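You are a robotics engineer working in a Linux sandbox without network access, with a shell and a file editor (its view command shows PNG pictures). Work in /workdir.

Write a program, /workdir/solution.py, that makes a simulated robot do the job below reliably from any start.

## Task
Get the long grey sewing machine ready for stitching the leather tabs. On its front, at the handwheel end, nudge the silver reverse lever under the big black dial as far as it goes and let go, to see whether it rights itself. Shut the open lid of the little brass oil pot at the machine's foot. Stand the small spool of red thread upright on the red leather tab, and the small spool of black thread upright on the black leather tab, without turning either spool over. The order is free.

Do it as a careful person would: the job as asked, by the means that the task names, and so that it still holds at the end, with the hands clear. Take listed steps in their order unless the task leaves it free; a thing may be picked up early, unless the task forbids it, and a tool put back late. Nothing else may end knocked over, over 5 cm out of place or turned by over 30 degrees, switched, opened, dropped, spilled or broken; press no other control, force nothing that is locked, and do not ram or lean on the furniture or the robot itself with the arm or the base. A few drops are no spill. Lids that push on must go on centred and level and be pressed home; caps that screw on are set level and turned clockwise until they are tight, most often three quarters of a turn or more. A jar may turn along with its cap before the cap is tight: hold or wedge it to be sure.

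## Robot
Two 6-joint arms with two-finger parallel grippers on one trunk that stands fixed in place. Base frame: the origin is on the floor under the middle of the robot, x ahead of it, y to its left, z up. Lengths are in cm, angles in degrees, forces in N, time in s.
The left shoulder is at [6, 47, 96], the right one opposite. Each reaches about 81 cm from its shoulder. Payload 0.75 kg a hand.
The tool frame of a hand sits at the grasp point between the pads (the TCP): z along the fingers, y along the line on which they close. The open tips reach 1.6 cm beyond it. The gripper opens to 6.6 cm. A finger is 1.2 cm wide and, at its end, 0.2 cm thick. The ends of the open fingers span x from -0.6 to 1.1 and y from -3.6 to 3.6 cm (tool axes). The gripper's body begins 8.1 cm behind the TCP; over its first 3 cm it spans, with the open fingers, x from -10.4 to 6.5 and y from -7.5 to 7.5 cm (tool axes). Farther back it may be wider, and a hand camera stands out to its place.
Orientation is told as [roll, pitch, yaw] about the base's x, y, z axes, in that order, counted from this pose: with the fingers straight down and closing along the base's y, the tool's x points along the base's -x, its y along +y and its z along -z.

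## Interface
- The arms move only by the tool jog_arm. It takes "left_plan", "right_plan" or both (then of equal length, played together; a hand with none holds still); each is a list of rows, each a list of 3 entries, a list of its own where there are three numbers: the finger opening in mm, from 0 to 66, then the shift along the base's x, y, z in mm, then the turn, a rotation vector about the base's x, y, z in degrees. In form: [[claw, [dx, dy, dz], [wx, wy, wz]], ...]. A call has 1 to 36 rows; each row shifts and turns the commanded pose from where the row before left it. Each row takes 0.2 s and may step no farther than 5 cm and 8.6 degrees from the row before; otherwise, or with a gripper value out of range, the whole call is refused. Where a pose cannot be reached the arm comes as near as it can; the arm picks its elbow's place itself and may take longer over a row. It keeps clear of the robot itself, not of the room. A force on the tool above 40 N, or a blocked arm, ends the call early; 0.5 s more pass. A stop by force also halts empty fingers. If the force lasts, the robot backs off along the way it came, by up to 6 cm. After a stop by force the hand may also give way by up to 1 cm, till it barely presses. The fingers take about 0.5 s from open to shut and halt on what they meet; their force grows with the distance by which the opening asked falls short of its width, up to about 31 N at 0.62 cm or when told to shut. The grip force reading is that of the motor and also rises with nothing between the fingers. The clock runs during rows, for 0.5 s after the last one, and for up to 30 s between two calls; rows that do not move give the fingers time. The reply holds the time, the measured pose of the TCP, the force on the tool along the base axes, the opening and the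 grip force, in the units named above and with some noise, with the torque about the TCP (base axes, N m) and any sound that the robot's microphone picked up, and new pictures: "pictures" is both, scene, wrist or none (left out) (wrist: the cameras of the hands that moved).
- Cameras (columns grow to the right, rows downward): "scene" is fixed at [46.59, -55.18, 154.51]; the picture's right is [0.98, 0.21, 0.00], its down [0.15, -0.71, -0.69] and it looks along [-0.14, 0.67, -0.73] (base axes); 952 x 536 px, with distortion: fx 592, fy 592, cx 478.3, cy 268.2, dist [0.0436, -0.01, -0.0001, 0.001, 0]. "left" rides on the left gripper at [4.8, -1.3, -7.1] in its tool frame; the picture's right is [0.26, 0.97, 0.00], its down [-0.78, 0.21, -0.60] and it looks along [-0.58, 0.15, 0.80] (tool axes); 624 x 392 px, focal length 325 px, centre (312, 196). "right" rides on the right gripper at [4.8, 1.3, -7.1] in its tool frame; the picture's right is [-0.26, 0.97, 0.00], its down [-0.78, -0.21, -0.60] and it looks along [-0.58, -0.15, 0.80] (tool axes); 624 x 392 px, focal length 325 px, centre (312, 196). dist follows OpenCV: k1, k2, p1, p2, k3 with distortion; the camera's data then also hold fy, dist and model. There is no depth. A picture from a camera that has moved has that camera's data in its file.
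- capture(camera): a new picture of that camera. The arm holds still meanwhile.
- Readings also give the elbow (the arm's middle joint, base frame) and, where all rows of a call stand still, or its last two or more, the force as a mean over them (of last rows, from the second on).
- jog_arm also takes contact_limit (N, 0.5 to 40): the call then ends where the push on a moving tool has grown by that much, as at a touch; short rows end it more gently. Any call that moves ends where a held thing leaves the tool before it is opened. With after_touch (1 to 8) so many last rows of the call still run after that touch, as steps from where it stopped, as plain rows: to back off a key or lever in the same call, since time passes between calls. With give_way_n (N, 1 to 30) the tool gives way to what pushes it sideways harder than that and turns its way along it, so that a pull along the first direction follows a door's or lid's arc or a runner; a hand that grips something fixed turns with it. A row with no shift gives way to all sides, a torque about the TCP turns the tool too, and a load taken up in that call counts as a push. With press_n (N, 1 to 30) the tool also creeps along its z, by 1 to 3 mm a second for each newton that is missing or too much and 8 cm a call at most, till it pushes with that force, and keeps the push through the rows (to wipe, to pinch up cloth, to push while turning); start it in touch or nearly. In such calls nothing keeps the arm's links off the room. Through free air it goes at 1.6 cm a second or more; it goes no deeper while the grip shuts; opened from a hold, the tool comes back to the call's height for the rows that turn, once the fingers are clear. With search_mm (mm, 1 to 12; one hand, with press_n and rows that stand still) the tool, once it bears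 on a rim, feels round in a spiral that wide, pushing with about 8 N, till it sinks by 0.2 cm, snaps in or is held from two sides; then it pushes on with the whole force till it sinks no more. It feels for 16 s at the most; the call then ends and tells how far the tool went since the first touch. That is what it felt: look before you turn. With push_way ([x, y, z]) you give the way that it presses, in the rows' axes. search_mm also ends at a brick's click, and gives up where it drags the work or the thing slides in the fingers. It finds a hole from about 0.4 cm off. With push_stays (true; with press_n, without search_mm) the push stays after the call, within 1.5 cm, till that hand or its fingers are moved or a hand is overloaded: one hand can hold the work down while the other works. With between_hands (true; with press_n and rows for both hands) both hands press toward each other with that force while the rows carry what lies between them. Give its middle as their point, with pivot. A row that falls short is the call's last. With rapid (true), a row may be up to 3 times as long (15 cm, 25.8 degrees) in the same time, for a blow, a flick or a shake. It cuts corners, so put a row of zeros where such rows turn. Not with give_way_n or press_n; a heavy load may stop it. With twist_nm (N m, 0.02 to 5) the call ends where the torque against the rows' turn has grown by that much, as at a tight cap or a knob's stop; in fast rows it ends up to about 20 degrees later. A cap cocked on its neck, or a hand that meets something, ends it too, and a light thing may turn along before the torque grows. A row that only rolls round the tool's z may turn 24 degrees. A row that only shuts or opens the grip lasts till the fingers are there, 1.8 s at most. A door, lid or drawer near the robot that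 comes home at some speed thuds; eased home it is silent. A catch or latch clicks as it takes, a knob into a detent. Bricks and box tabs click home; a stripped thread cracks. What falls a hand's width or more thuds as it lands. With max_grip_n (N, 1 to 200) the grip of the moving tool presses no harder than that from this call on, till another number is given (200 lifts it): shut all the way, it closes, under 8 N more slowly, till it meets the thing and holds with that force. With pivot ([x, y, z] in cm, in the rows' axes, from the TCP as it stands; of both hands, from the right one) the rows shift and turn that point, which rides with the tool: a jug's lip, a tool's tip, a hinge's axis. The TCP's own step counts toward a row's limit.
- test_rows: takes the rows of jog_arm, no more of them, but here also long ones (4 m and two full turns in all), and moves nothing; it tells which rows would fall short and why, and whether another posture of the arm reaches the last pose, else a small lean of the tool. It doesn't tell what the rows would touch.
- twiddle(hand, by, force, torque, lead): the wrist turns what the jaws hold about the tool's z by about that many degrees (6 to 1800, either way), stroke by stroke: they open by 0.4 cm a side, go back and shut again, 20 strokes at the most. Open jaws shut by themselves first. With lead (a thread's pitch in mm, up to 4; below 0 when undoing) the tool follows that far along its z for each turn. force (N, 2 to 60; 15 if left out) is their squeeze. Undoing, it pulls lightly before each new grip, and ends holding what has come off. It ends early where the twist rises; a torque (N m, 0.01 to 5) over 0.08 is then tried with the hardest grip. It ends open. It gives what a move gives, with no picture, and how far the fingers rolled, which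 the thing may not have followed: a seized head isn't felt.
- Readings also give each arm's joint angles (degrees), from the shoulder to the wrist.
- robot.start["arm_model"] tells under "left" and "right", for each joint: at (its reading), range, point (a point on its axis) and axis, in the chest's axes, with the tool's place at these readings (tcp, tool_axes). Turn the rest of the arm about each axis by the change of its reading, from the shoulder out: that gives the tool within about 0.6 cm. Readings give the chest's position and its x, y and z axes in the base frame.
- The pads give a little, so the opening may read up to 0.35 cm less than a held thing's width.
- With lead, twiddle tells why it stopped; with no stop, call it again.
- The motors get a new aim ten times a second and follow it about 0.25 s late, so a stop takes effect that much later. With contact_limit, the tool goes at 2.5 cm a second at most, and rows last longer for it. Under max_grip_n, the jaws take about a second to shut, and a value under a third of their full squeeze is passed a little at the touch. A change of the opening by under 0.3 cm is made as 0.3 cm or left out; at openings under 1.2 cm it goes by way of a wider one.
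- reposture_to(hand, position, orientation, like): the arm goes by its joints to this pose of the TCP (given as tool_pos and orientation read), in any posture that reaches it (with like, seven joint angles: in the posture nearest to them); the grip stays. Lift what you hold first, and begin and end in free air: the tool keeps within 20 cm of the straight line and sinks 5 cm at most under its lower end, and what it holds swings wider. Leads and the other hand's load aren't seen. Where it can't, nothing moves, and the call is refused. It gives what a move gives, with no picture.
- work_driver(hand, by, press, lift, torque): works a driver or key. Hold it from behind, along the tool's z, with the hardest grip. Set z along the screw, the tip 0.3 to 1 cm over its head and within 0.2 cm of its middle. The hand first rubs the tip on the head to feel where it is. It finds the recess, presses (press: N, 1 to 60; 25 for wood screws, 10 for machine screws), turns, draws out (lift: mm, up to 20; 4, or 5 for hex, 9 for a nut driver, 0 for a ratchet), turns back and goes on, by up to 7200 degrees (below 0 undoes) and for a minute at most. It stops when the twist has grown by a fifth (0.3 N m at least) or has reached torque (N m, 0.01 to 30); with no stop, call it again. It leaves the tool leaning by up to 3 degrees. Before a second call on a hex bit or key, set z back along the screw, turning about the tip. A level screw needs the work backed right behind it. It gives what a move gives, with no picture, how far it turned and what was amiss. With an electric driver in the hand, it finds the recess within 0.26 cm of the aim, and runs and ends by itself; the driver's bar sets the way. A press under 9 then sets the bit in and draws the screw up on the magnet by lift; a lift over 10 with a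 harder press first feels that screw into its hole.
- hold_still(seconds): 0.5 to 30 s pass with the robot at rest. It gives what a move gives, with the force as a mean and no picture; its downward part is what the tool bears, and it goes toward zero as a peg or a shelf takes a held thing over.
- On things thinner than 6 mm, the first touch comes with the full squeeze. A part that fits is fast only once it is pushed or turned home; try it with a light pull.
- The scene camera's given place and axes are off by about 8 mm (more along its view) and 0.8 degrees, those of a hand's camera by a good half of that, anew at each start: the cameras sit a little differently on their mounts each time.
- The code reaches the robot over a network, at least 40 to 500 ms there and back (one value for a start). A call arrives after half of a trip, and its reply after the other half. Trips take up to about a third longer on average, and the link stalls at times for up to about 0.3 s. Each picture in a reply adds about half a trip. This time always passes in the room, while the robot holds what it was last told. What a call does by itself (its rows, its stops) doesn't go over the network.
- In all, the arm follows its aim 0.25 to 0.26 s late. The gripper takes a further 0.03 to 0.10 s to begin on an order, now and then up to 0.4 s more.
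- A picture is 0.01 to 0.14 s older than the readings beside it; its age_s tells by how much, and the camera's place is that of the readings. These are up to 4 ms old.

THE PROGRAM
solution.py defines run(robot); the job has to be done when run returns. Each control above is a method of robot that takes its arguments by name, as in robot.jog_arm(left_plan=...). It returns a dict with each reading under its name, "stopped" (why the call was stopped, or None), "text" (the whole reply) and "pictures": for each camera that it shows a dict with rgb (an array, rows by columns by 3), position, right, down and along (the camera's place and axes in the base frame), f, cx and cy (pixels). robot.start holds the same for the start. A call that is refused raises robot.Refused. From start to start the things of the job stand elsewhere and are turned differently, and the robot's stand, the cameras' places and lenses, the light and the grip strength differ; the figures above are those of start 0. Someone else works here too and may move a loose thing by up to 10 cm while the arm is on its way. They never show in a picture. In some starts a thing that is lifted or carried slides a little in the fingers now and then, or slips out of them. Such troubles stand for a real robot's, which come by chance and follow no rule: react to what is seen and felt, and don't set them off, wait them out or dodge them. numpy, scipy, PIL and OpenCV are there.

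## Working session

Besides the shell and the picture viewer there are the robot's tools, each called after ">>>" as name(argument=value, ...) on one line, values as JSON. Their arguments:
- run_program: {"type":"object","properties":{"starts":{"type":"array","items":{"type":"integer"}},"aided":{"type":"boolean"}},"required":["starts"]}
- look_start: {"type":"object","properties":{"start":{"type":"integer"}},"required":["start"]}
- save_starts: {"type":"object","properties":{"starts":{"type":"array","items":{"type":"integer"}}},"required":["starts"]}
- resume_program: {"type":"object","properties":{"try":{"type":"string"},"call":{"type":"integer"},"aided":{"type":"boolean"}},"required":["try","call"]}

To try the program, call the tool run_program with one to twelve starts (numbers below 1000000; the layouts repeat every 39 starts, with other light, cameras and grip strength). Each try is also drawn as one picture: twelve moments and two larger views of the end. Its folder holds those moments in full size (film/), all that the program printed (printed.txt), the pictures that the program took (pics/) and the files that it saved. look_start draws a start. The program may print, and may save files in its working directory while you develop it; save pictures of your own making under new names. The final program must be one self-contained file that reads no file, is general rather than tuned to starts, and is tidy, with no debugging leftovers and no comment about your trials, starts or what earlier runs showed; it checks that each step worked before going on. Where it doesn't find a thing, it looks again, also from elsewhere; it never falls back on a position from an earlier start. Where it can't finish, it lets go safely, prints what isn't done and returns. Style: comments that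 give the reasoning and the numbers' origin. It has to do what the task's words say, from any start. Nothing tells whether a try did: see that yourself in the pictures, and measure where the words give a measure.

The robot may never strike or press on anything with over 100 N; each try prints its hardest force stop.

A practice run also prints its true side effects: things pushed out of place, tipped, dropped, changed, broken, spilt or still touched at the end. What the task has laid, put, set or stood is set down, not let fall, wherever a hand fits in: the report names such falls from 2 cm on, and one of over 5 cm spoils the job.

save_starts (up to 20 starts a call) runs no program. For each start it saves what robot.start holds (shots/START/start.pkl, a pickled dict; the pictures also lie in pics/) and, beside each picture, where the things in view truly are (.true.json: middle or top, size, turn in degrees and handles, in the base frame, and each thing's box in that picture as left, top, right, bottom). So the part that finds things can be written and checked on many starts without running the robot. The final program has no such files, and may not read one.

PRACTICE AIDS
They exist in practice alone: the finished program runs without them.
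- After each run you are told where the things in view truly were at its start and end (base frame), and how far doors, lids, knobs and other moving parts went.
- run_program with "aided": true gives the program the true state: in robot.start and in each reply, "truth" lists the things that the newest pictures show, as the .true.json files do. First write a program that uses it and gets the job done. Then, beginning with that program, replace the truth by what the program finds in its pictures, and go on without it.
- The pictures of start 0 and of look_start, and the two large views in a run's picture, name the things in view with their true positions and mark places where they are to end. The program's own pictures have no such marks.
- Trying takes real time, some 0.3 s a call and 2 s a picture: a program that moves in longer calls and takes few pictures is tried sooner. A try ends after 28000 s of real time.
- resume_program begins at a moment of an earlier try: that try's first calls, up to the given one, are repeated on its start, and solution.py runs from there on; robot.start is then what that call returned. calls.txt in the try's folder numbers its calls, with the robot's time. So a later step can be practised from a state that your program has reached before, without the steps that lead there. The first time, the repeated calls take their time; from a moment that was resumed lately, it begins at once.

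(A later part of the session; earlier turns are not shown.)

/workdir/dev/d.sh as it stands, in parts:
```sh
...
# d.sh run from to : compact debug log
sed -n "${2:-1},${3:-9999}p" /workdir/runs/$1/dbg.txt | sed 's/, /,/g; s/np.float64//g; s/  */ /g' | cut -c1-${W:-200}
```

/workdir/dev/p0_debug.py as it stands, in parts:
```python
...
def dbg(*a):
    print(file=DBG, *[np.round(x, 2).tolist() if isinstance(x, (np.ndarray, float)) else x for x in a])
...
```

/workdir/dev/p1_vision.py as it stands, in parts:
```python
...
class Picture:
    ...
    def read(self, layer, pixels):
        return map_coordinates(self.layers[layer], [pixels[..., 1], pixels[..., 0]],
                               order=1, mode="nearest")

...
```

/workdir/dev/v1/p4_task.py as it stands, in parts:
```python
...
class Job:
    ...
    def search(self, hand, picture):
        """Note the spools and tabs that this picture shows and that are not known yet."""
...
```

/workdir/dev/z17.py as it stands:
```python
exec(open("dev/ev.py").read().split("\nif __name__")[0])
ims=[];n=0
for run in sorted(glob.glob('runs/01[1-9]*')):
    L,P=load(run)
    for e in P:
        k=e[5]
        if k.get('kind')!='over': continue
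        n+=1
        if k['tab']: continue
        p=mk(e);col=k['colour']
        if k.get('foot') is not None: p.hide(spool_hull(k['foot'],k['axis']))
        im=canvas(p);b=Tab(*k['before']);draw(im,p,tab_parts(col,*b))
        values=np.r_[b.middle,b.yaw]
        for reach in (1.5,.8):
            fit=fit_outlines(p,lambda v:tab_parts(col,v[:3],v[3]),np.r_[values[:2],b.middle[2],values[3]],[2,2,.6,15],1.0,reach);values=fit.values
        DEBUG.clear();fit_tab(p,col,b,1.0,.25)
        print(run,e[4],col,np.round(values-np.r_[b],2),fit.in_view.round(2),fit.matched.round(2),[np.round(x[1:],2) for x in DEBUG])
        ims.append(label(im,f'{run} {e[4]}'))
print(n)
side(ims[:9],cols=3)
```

View /workdir/view/z.png

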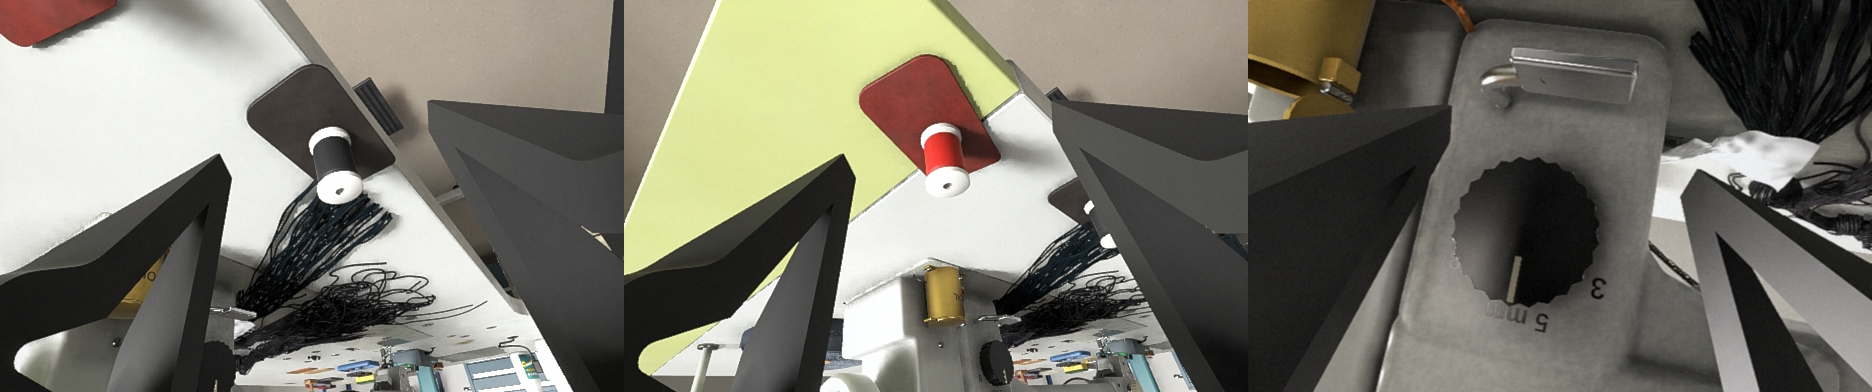

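>>> run_program(starts=[37], aided=true)

```text
start 37: the program ran to its end; ended at 253 s after 155 calls; force stops 0; side effects: none; picture: runs/016_start37/film.png
truly, at the start (base frame, cm): reverse lever middle [57.8, 12.5, 87.1], turned to -0.0 degrees (shut 0.0, open 22.0); oil reservoir lid middle [58.3, 5.1, 91.2], turned to 110.0 degrees (shut 0.0, open 110.0); thread spool middle [48.7, -9.2, 84.1], turned -165.0 degrees; leather tab middle [38.7, -22.3, 82.1], turned 165.0 degrees; thread spool middle [50.1, 1.2, 84.1], turned -53.0 degrees; leather tab middle [37.0, 2.0, 82.3], turned -180.0 degrees; stitch length dial middle [59.8, 12.5, 92.5], turned to 60.0 degrees (shut 0.0, open 120.0); wound bobbin middle [67.2, 27.9, 105.0], turned 90.0 degrees; winder tension knob middle [69.6, 18.4, 107.7], turned to 90.0 degrees (shut 0.0, open 180.0); thin cord middle [58.7, 21.1, 82.8]; thin cord middle [59.1, 19.8, 83.0]; thin cord middle [58.7, 21.5, 82.9]; thin cord middle [58.9, 20.4, 82.9]; thin cord middle [58.8, 20.1, 82.7]; thin cord middle [59.2, 18.7, 82.8]; thin cord middle [58.6, 20.6, 82.5]
truly, at the end (base frame, cm): reverse lever middle [57.8, 12.5, 87.1], turned to -0.0 degrees (shut 0.0, open 22.0); oil reservoir lid middle [58.3, 1.5, 88.6], turned to -0.0 degrees (shut 0.0, open 110.0); thread spool middle [38.8, -22.1, 84.4], turned -169.0 degrees; leather tab middle [38.7, -22.3, 82.1], turned 165.0 degrees; thread spool middle [36.0, 2.9, 84.5], turned -40.0 degrees; leather tab middle [37.1, 2.0, 82.3], turned 180.0 degrees; loose elastic cord middle [49.4, 54.5, 82.1]; loose elastic cord middle [49.6, 59.2, 82.2]; thread tension knob middle [60.6, 68.6, 96.7], turned to 120.0 degrees (shut 0.0, open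 240.0); wound bobbin middle [67.2, 27.9, 105.0], turned 90.0 degrees; bobbin winder latch middle [68.7, 30.0, 105.0], turned to 0.0 degrees (shut 0.0, open 46.0)
truly, parts that move: reverse lever turns from 0 (shut) to 22 (open) degrees: -0 at the start, -0 to 22 on the way, -0 at the end; oil reservoir lid turns from 0 (shut) to 110 (open) degrees: 110 at the start, -0 to 110 on the way, -0 at the end; stitch length dial turns from 0 (shut) to 120 (open) degrees: 60 at the start, 60 to 60 on the way, 60 at the end; winder tension knob turns from 0 (shut) to 180 (open) degrees: 90 at the start, 90 to 90 on the way, 90 at the end; bobbin winder latch turns from 0 (shut) to 46 (open) degrees: 0 at the start, 0 to 0 on the way, 0 at the end; handwheel turns from 0 (shut) to 360 (open) degrees: 0 at the start, 0 to 0 on the way, 0 at the end; machine power switch turns from -12 (shut) to 12 (open) degrees: -12 at the start, -12 to -12 on the way, -12 at the end; thread tension knob turns from 0 (shut) to 240 (open) degrees: 120 at the start, 120 to 120 on the way, 120 at the end
Trouble: the lever was not felt to reach its stop.
The reverse lever went to its stop and was let go; it righted itself.
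The oil pot is shut.
Trouble: the black spool is not where it was.
Both spools stand on their tabs.
The machine is ready.
```

```bash
cd /workdir && sed -n '1,/^swing/p' runs/016_start37/dbg.txt | grep -v route | sed 's/, /,/g; s/np.float64//g; s/  */ /g; s/ oil=.*//; s/ j [^ ]*//; s/ w [0-9.]*//; s/jog l //' | cut -c1-150 | tail -n +12
```

```text
M left [58.2,2.19,82.1] [-0.89,-0.61,0.25] [0.33,-0.25,0.39] [0.97,1.0] [0.77,0.83]
left camera [-0.2,-0.2,0.51] 0.49
look_at left [0,8,9] 20 [3.0,8.9,-23.1,48.0]
 6 t 11.5 tcp [-11.38,11.22,12.87] lag [0.54,-0.34,0.03] rot [0,0,1] F [-9,10,-1] rev=-0.0
 7 t 12.5 tcp [-11.25,11.15,12.87] lag [0.41,-0.27,0.03] rot [0,0,1] F [-9,11,-1] rev=-0.0
left camera [-0.42,-0.26,1.07] 0.15
M left [58.12,2.05,82.16] [-0.08,-0.14,0.06] [0.18,-0.27,-0.2] [0.88,1.0] [0.84,0.89]
left camera [-0.42,-0.26,1.07] 0.15
stance [2.9,2.9,-13.4,48.0]
 8 t 15.2 tcp [-3.44,12.37,9.46] lag [0.51,-0.28,0.17] rot [0,0,1] F [-9,7,3] rev=-0.0
 9 t 16.2 tcp [-3.4,12.39,9.49] lag [0.47,-0.3,0.14] rot [0,0,1] F [-8,5,4] rev=-0.0
left camera [-0.36,-0.24,1.06] 0.38
M left [57.81,1.91,82.22] [-0.3,-0.14,0.07] [0.0,0.01,0.0] [1.0] [0.77]
left camera [-0.36,-0.24,1.06] 0.38
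 10 t 18.1 tcp [-3.03,12.54,9.41] lag [0.41,-0.31,0.16] rot [0,0,1] F [-11,9,1] rev=-0.0
 11 t 19.5 tcp [-2.21,12.16,8.02] lag [0.65,-0.36,0.24] rot [0,0,1] F [-13,10,3] rev=-0.0
tips [-1.3,11.93,6.68]
 12 t 20.6 tcp [-2.03,12.09,7.64] lag [0.47,-0.29,0.12] rot [0,0,0] F [-8,6,5] rev=-0.0
 13 t 22.0 tcp [-1.91,11.98,7.57] lag [0.26,-0.14,-0.31] rot [0,0,0] F [1,-1,5] rev=-0.0
 14 t 23.2 tcp [-1.84,12.0,7.12] lag [0.19,-0.16,-0.36] rot [0,0,1] F [2,-4,4] rev=-0.0
 15 t 24.6 tcp [-1.82,12.01,6.97] lag [-0.01,-0.09,-0.71] rot [0,1,0] F [4,-4,6] rev=0.4
 16 t 26.0 tcp [-1.96,12.12,6.6] lag [-0.07,-0.13,-0.84] rot [0,1,0] F [5,-4,6] rev=3.5
 17 t 27.4 tcp [-2.2,12.12,6.1] lag [0.05,-0.11,-0.84] rot [0,1,0] F [1,-3,8] rev=6.1
 18 t 28.8 tcp [-2.19,12.07,5.7] lag [0.03,-0.04,-0.94] rot [0,1,0] F [2,-2,8] rev=9.2
 19 t 30.2 tcp [-2.23,12.06,5.23] lag [0.06,0.02,-0.97] rot [0,1,1] F [-1,-2,8] rev=12.5
 20 t 31.6 tcp [-2.28,12.02,4.85] lag [0.12,0.11,-1.09] rot [1,1,1] F [1,-2,8] rev=14.6
 21 t 33.0 tcp [-2.28,11.99,4.38] lag [0.16,0.21,-1.12] rot [1,1,1] F [0,-3,10] rev=17.7
 22 t 34.4 tcp [-2.28,11.99,4.0] lag [0.19,0.29,-1.24] rot [1,1,1] F [0,-4,9] rev=20.2
 23 t 35.8 tcp [-2.29,11.99,3.71] lag [0.24,0.38,-1.45] rot [1,1,1] F [-4,-3,12] ['heard: thud'] rev=22.0
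tips [-1.34,11.72,2.4] False 11.9
TROUBLE the lever was not felt to reach its stop
back_off [-0.94,0.23,0.26]
 24 t 38.6 tcp [-9.98,14.19,6.08] lag [0.19,-0.33,1.2] rot [-1,-1,1] F [12,-10,-5] rev=-0.0
 25 t 40.0 tcp [-10.02,14.22,6.1] lag [0.23,-0.36,1.18] rot [-1,-1,1] F [12,-10,-6] rev=-0.0
look_at left [0,8,9] 26 [2.9,13.9,-28.6,48.0]
 26 t 41.6 tcp [-15.87,14.13,13.56] lag [-0.15,-0.31,0.81] rot [-1,-1,0] F [10,-11,-2] rev=-0.0
 27 t 42.5 tcp [-16.03,14.09,13.62] lag [0.01,-0.27,0.75] rot [-1,-1,0] F [10,-11,-3] rev=-0.0
left camera [-0.39,-0.26,0.98] 0.25
M left [58.35,2.2,82.16] [0.54,0.29,-0.07] [-0.09,-0.19,0.23] [1.0,1.0] [0.81,0.77]
left camera [-0.39,-0.26,0.98] 0.25
look_at left [0,8,9] 20 [3.0,8.9,-22.9,48.0]
 28 t 44.3 tcp [-11.45,11.32,12.87] lag [0.63,-0.48,0.03] rot [0,0,1] F [-10,11,1] rev=-0.0
 29 t 45.3 tcp [-11.31,11.28,12.89] lag [0.49,-0.44,0.01] rot [0,0,1] F [-10,11,0] rev=-0.0
left camera [-0.37,-0.24,0.94] 0.25
M left [58.14,2.07,82.16] [-0.21,-0.14,0.01] [0.03,0.03,-0.14] [0.84,1.0] [0.83,0.88]
left camera [-0.37,-0.24,0.94] 0.25
stance [2.9,2.9,-13.4,48.0]
 30 t 47.8 tcp [-3.5,12.45,9.45] lag [0.57,-0.37,0.18] rot [0,0,1] F [-12,12,0] rev=-0.0
 31 t 48.8 tcp [-3.43,12.41,9.44] lag [0.5,-0.33,0.19] rot [0,-1,1] F [-11,10,1] rev=-0.0
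left camera [-0.35,-0.27,0.97] 0.32
M left [57.81,1.93,82.23] [-0.33,-0.13,0.07] [0.0,0.01,0.0] [1.0] [0.73]
left camera [-0.35,-0.27,0.97] 0.32
 32 t 50.7 tcp [-2.93,12.56,9.51] lag [0.33,-0.34,0.05] rot [0,0,1] F [-3,1,3] rev=-0.0
 33 t 52.1 tcp [-2.21,12.28,7.83] lag [0.57,-0.5,0.32] rot [0,0,1] F [-13,10,3] rev=-0.0
 34 t 53.1 tcp [-1.99,12.01,8.0] lag [0.58,-0.37,0.31] rot [0,0,1] F [-13,11,1] rev=-0.0
tips [-1.07,11.77,6.67]
 35 t 54.3 tcp [-1.93,12.03,7.63] lag [0.52,-0.39,0.18] rot [0,0,1] F [-10,9,3] rev=-0.0
 36 t 55.7 tcp [-1.79,11.98,7.45] lag [0.35,-0.35,-0.14] rot [0,0,1] F [-3,2,3] rev=-0.0
 37 t 57.1 tcp [-1.69,11.9,7.17] lag [0.15,-0.25,-0.36] rot [1,0,1] F [3,-4,5] rev=-0.0
 38 t 58.5 tcp [-1.74,11.95,6.97] lag [0.05,-0.25,-0.66] rot [1,1,1] F [3,-3,7] rev=0.2
 39 t 59.8 tcp [-1.73,11.95,6.65] lag [-0.09,-0.22,-0.84] rot [1,1,0] F [4,-3,7] rev=3.2
 40 t 61.2 tcp [-1.85,12.01,6.32] lag [-0.1,-0.25,-1.01] rot [1,1,1] F [5,-4,7] rev=6.0
 41 t 62.6 tcp [-1.86,12.0,5.92] lag [-0.16,-0.24,-1.11] rot [1,1,1] F [5,-4,8] rev=9.4
 42 t 64.0 tcp [-1.93,12.02,5.59] lag [-0.15,-0.25,-1.28] rot [1,1,1] F [5,-3,9] rev=12.1
 43 t 65.4 tcp [-2.14,11.86,4.89] lag [0.03,-0.1,-1.08] rot [1,1,1] F [0,-3,8] rev=15.5
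 44 t 66.7 tcp [-2.15,11.79,4.36] lag [0.11,0.05,-1.05] rot [1,1,1] F [-2,0,10] rev=18.6
 45 t 68.1 tcp [-2.11,11.75,3.92] lag [0.15,0.2,-1.11] rot [1,1,1] F [-5,0,9] ['heard: thud'] rev=22.0
 46 t 69.5 tcp [-2.07,11.75,3.89] lag [0.17,0.33,-1.58] rot [1,1,1] F [-6,0,15] rev=22.0
 47 t 70.8 tcp [-2.06,11.73,3.86] lag [0.16,0.35,-2.05] rot [1,2,1] F [-16,8,20] rev=22.0
tips [-1.09,11.46,2.56] True 20.5
 48 t 74.4 tcp [-3.41,12.66,8.73] lag [0.48,-0.57,2.4] rot [-1,-2,1] F [-1,3,-8] rev=-0.0
 49 t 75.7 tcp [-3.39,12.62,8.92] lag [0.46,-0.53,2.21] rot [-1,-2,0] F [0,3,-8] rev=-0.0
 50 t 76.7 tcp [-2.9,11.94,10.22] lag [0.43,-0.39,1.62] rot [-1,-2,1] F [-6,6,-5] rev=-0.0
 51 t 77.7 tcp [-2.86,11.96,10.3] lag [0.39,-0.41,1.54] rot [-1,-2,1] F [-6,6,-5] rev=-0.0
left camera [-0.36,-0.23,1.05] 0.42
M left [57.84,1.91,82.23] [0.03,-0.03,0.0] [0.01,0.01,-0.01] [1.0] [0.8]
left camera [-0.36,-0.23,1.05] 0.42
swing 0 0.86
```

```bash
cd /workdir && python3 - <<'EOF'
import glob,re,numpy as np
rows=[]
for r in sorted(glob.glob('runs/01[0-36]_*')):
    L=open(r+'/dbg.txt').read().split('\n')
    ti=[i for i,l in enumerate(L) if l.startswith('tips')]
    a,b=ti[0],ti[1]
    t0=eval(re.search(r'\[.*?\]',L[a]).group());t1=eval(re.search(r'\[.*?\]',L[b]).group())
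    J=[(eval(re.search(r'tcp (\[.*?\])',l).group(1))[2],float(re.search(r'rev=(\S+)',l).group(1))) for l in L[a+1:b] if 'rev=' in l]
    off=t1[2]-J[-1][0]
    z=np.array([j[0]+off for j in J]);ang=np.array([j[1] for j in J]);m=(ang>1)&(ang<21.5)
    k=np.polyfit(ang[m],z[m],1) if m.sum()>1 else [np.nan]*2
    cm=[float(l.split()[-1]) for l in L[:a] if l.startswith('left camera')]
    cmr=[float(l.split()[-1]) for l in L if l.startswith('right camera')]
    rows.append((r[5:],5.8-k[1],5.8-t1[2],t1[0],t1[1],L[b].split()[-1],max(cm),max(cmr)))
for x in rows: print('%s c%.1f stop%.1f x%.1f y%.1f F%s cam%.2f %.2f'%x,end=' | ')
A=np.array([x[1:5] for x in rows],float);print();print(np.nanmin(A,0),np.nanmean(A,0),np.nanmax(A,0),np.nanstd(A,0))
EOF
```

```text
010_start1 c-0.0 stop2.6 x-1.1 y11.9 F24.79 cam1.00 0.89 | 010_start11 c-0.2 stop2.4 x-0.9 y11.9 F25.54 cam0.91 1.00 | 010_start12 c0.1 stop2.7 x-1.0 y11.8 F20.23 cam0.94 1.00 | 010_start2 c-0.3 stop2.1 x-0.9 y11.9 F24.54 cam0.97 1.00 | 010_start4 c-0.1 stop2.6 x-1.0 y12.0 F26.47 cam0.94 1.00 | 010_start6 c-0.2 stop2.3 x-1.0 y12.1 F19.05 cam0.94 0.89 | 011_start12 c0.0 stop2.6 x-1.1 y11.8 F18.5 cam0.92 0.91 | 011_start13 c0.0 stop2.7 x-1.1 y11.8 F23.0 cam1.00 0.97 | 011_start14 c-0.3 stop2.6 x-1.2 y11.9 F24.8 cam0.94 1.00 | 011_start3 c0.1 stop2.8 x-1.1 y11.9 F23.2 cam0.92 1.00 | 011_start5 c-0.3 stop2.3 x-1.0 y11.9 F23.3 cam0.94 1.00 | 011_start7 c-0.0 stop2.6 x-1.1 y12.0 F18.9 cam0.95 0.97 | 012_start15 c0.0 stop2.5 x-1.0 y11.8 F20.8 cam0.95 1.00 | 012_start16 c-0.4 stop2.0 x-0.9 y11.7 F23.0 cam1.00 0.97 | 012_start17 c-0.1 stop2.5 x-0.9 y11.8 F21.0 cam1.00 1.00 | 012_start19 c0.0 stop2.7 x-1.0 y11.7 F25.8 cam0.89 1.00 | 012_start21 c-0.1 stop2.5 x-1.0 y11.9 F17.9 cam0.92 0.97 | 012_start22 c0.1 stop2.7 x-1.1 y11.7 F19.0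 cam0.95 0.94 | 012_start23 c-0.1 stop2.5 x-1.1 y11.8 F18.1 cam0.94 0.91 | 012_start24 c-0.3 stop2.2 x-0.9 y12.0 F22.3 cam0.94 0.44 | 012_start25 c-0.4 stop2.2 x-1.1 y12.0 F19.4 cam1.00 1.00 | 013_start39 c-0.0 stop2.4 x-0.9 y11.7 F21.0 cam0.89 0.97 | 013_start44 c-0.3 stop2.3 x-0.9 y11.8 F23.1 cam0.95 1.00 | 013_start47 c-0.3 stop2.2 x-0.8 y12.1 F19.3 cam0.78 0.91 | 013_start48 c-0.2 stop2.3 x-1.0 y11.9 F19.5 cam0.89 1.00 | 013_start49 c-0.2 stop2.2 x-0.9 y11.8 F22.4 cam0.97 1.00 | 013_start50 c-0.2 stop2.4 x-0.9 y12.0 F23.9 cam1.00 0.87 | 013_start57 c-0.2 stop2.3 x-0.9 y11.7 F18.5 cam0.97 1.00 | 013_start59 c-0.2 stop2.4 x-0.9 y12.2 F22.6 cam0.89 1.00 | 013_start79 c0.1 stop2.7 x-1.1 y11.9 F19.7 cam0.97 1.00 | 013_start80 c-0.2 stop2.6 x-1.3 y11.8 F24.1 cam0.89 1.00 | 013_start82 c-0.1 stop2.5 x-1.1 y11.9 F26.3 cam0.97 0.97 | 013_start84 c-0.2 stop2.3 x-0.8 y11.9 F19.6 cam0.97 0.91 | 016_start37 c0.0 stop3.4 x-1.3 y11.7 F11.9 cam0.50 1.00 | 
[-0.40420448  2.03       -1.34       11.7       ] [-0.13328876  2.475      -0.99352941 11.87647059] [ 0.14198098  3.4        -0.77       12.18      ] [0.14402501 0.24920167 0.12499135 0.11245607]
```

```bash
cd /workdir && grep -n -E '^(PLAN|held|tab|down|rest|INSPECT|M right|right camera|spool|TROUBLE)' runs/016_start37/dbg.txt | sed 's/, /,/g; s/np.float64//g; s/  */ /g' | cut -c1-150; sed -n '/^held/,/^rest/p' runs/016_start37/dbg.txt | grep jog | sed 's/, /,/g; s/np.float64//g; s/  */ /g; s/rev=-0.0 oil=-0.0//; s/rot [^ ]* //; s/ j [^ ]*//' | cut -c1-140 | tail -22
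```

```text
2:right camera [-0.51,-0.39,0.58] 0.73
46:TROUBLE the lever was not felt to reach its stop
141:right camera [-0.43,-0.37,0.57] 0.78
142:M right [58.2,0.81,81.32] [-0.89,-1.99,-0.53] [-3.04,-2.47,3.91] [0.84,1.0] [0.81,0.98]
143:right camera [-0.43,-0.37,0.57] 0.78
148:right camera [-0.45,-0.4,0.58] 0.74
154:right camera [-0.44,-0.42,0.58] 1.0
165:tab red [-19.78,-22.46,0.64,75.7] [-19.42,-23.11,0.72,74.93]
166:INSPECT red [15.09,-5.59,-0.0] False
167:PLAN red right [3.0,5.5,42.0,20.0] [3.0,18.5,37.0,20.0]
171:spool red [-9.19,-9.01,-0.08] [-9.36,-10.46,0.31]
174:spool red [-9.36,-10.46,0.31] [-9.31,-10.52,0.51]
177:spool red [-9.31,-10.52,0.51] [-9.35,-10.59,0.68]
181:held [1.23,-0.07,2.7] [1.19,-0.0,2.63] [-0.16,-1.42] [0.55,0.64,0.66,1.0]
192:held [1.19,-0.0,2.63] [1.13,0.01,2.67] [0.22,-1.07] [0.45,0.58,0.6,1.0]
193:tab [-19.42,-23.11,0.72,74.93] [-19.41,-23.46,0.82,73.87]
200:down [-18.93,-23.26,3.88] 2.21
203:rest [0.02,-0.03,0.09]
210:spool red [-19.37,-23.5,0.0] [-19.2,-22.72,0.67]
211:tab red [-19.41,-23.46,0.82,73.87] [-19.38,-23.05,0.74,74.61]
212:INSPECT red [0.32,-0.05,-0.0] True
217:tab black [-21.96,1.25,0.79,90.36] [-21.43,0.74,1.13,89.65]
218:INSPECT black [0.41,-12.05,0.0] False
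219:PLAN black right [2.2,3.0,18.3,45.0] [2.6,12.8,32.6,45.0]
223:spool black [-7.55,2.32,-0.45] [-7.25,-1.45,-0.12]
224:TROUBLE the black spool is not where it was
237:tab black [-21.43,0.74,1.13,89.65] [-20.97,0.68,1.25,88.87]
238:INSPECT black [-0.55,-11.86,-0.0] False
239:PLAN black right [2.5,3.0,17.5,50.0] [2.6,12.4,32.2,50.0]
243:spool black [-7.37,1.22,-0.03] [-6.99,-1.67,-0.04]
246:spool black [-6.99,-1.67,-0.04] [-6.91,-1.39,0.16]
249:spool black [-6.91,-1.39,0.16] [-7.15,-1.08,0.35]
254:spool black [-7.15,-1.08,0.35] [-7.22,-1.08,0.35]
258:held [2.36,0.11,1.8] [2.17,-0.11,1.85] [-6.28,0.63] [0.0,0.7,0.42,0.52]
268:held [2.17,-0.11,1.85] [2.35,-0.09,1.81] [2.85,4.72] [0.44,0.69,0.62,0.85]
269:tab [-20.97,0.68,1.25,88.87] None
280:down [-20.7,0.99,3.85] 2.71
283:rest [-0.0,0.02,-0.51]
290:spool black [-20.79,0.85,0.0] [-21.75,1.91,0.89]
291:tab black [-20.97,0.68,1.25,88.87] [-20.93,0.71,1.31,88.27]
292:INSPECT black [0.68,1.07,0.0] True
297:spool red [-19.2,-22.72,0.67] [-18.75,-22.72,0.98]
298:tab red [-19.38,-23.05,0.74,74.61] [-18.9,-23.17,0.91,74.08]
299:INSPECT red [0.55,-0.07,0.0] True
 jog r 104 t 167.3 tcp [-19.03,-23.31,3.85] lag [0.06,0.06,-0.35] F [0,0,1] w 2.18  sp[-19.5,-23.6,2.4]t0 sp[-8.2,-0.4,2.1]t0
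 jog r 105 t 168.5 tcp [-19.18,-23.42,3.8] lag [0.21,0.17,-0.3] F [-1,0,1] w 6.6  sp[-19.5,-23.7,2.4]t0 sp[-8.2,-0.4,2.1]t0
 jog r 130 t 215.2 tcp [-7.24,-1.27,3.29] lag [0.51,0.79,2.52] F [2,1,-7] w 2.27  sp[-19.5,-23.7,2.4]t0 sp[-8.2,-0.7,2.2]t2
 jog r 131 t 216.5 tcp [-7.16,-1.13,4.77] lag [0.62,0.76,3.18] F [0,-1,-9] w 2.27  sp[-19.5,-23.7,2.4]t0 sp[-8.1,-0.6,3.7]t2
 jog r 132 t 217.5 tcp [-7.14,-1.06,5.36] lag [0.69,0.67,3.26] F [-1,-1,-8] w 2.27  sp[-19.5,-23.7,2.4]t0 sp[-8.1,-0.6,4.3]t2
 jog r 133 t 218.9 tcp [-10.77,-1.23,6.29] lag [0.15,0.63,2.43] F [12,17,-5] w 2.27  sp[-19.5,-23.7,2.4]t0 sp[-11.7,-0.8,5.2]t3
 jog r 134 t 220.3 tcp [-14.24,-0.78,6.06] lag [0.14,0.63,2.11] F [10,16,-5] w 2.27  sp[-19.5,-23.7,2.4]t0 sp[-15.3,-0.3,4.9]t3
 jog r 135 t 221.7 tcp [-17.83,-0.34,5.91] lag [0.26,0.65,1.88] F [7,15,-6] w 2.27  sp[-19.5,-23.7,2.4]t0 sp[-19.0,0.1,4.7]t2
 jog r 136 t 223.0 tcp [-21.26,0.11,5.66] lag [0.21,0.65,1.85] F [7,15,-7] w 2.27  sp[-19.5,-23.7,2.4]t0 sp[-22.6,0.5,4.4]t2
 jog r 137 t 224.0 tcp [-21.31,0.09,5.65] lag [0.26,0.67,1.86] F [8,13,-6] w 2.27  sp[-19.5,-23.7,2.4]t0 sp[-22.6,0.5,4.4]t2
 jog r 138 t 225.5 tcp [-21.04,0.84,6.54] lag [0.4,0.67,0.56] F [-6,-11,1] w 2.24  sp[-19.5,-23.7,2.4]t0 sp[-22.4,1.2,5.3]t1
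 jog r 139 t 226.6 tcp [-20.9,1.1,5.91] lag [0.42,0.46,-0.05] F [-5,-7,5] w 2.22  sp[-19.5,-23.7,2.4]t0 sp[-22.3,1.5,4.6]t3
 jog r 140 t 227.6 tcp [-20.76,1.2,5.51] lag [0.31,0.18,-0.28] F [-2,2,4] w 2.22  sp[-19.5,-23.7,2.4]t0 sp[-22.2,1.6,4.3]t3
 jog r 141 t 228.8 tcp [-20.91,0.87,5.05] lag [0.38,0.26,-0.06] F [0,4,4] w 2.22  sp[-19.5,-23.7,2.4]t0 sp[-22.4,1.3,3.8]t3
 jog r 142 t 230.0 tcp [-20.84,0.91,4.98] lag [0.31,0.22,-0.34] F [-1,2,4] w 2.22  sp[-19.5,-23.7,2.4]t0 sp[-22.3,1.3,3.7]t3
 jog r 143 t 231.2 tcp [-20.84,0.85,4.54] lag [0.31,0.28,-0.25] F [-2,0,6] w 2.22  sp[-19.5,-23.7,2.4]t0 sp[-22.3,1.3,3.3]t3
 jog r 144 t 232.3 tcp [-20.82,0.87,4.28] lag [0.25,0.27,-0.34] F [0,0,4] w 2.22  sp[-19.5,-23.7,2.4]t0 sp[-22.3,1.3,3.0]t3
 jog r 145 t 233.5 tcp [-20.81,0.84,3.85] lag [0.2,0.3,-0.26] F [0,0,4] w 2.22  sp[-19.5,-23.7,2.4]t0 sp[-22.3,1.3,2.6]t3
 jog r 146 t 234.7 tcp [-20.76,0.91,3.86] lag [0.1,0.24,-0.62] F [-1,-2,7] w 2.22  sp[-19.5,-23.7,2.4]t0 sp[-22.3,1.3,2.6]t3
 jog r 147 t 236.1 tcp [-20.7,0.99,3.85] lag [0.04,0.16,-0.96] F [-1,-3,9] w 2.22  sp[-19.5,-23.7,2.4]t0 sp[-22.3,1.4,2.5]t2
 jog r 148 t 237.1 tcp [-20.81,0.95,3.8] lag [0.15,0.2,-0.21] F [-1,-2,4] w 2.22  sp[-19.5,-23.7,2.4]t0 sp[-22.3,1.4,2.5]t2
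 jog r 149 t 238.8 tcp [-20.87,0.91,3.7] lag [0.21,0.24,-0.11] F [-1,0,2] w 6.6  sp[-19.5,-23.7,2.4]t0 sp[-22.3,1.3,2.5]t3
```

```bash
cd /workdir && sed -i "s#runs/01\[1-9\]\*#runs/016*#" dev/z17.py && python3 dev/z17.py; python3 - <<'EOF'
import glob,re,numpy as np
out=[]
for r in sorted(glob.glob('runs/01[0-36]_*')):
    L=open(r+'/dbg.txt').read().split('\n')
    for i,l in enumerate(L):
        if l.startswith('PLAN'):
            c=l.split()[1];tilt=l.split()[-1][:-3]
            checked=any(x.startswith('spool '+c) for x in L[i-4:i])
            s=[x for x in L[i:i+12] if x.startswith('spool '+c)]
            if not s: continue
            v=re.findall(r'\[.*?\]',s[0])
            if len(v)==2: out.append((round(np.linalg.norm(np.subtract(eval(v[0]),eval(v[1]))),1),tilt,'c' if checked else '',r[5:]))
print([' '.join(map(str,o)) for o in sorted(out)[::-1][:16]],len(out))
EOF
```

```text
runs/016_start37 137 black [-1.32 -1.58  0.01 -1.81] [0.16] [0.1] []
2
['8.7 40  013_start44', '3.8 45  016_start37', '2.9 50  016_start37', '2.3 20  011_start7', '1.9 40  010_start12', '1.9 20  013_start80', '1.8 50  013_start44', '1.7 50  011_start5', '1.7 30  013_start80', '1.6 50 c 013_start48', '1.6 35  012_start19', '1.5 40  013_start79', '1.5 20  016_start37', '1.5 20  012_start21', '1.4 40 c 012_start24', '1.4 40  011_start12'] 74
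```

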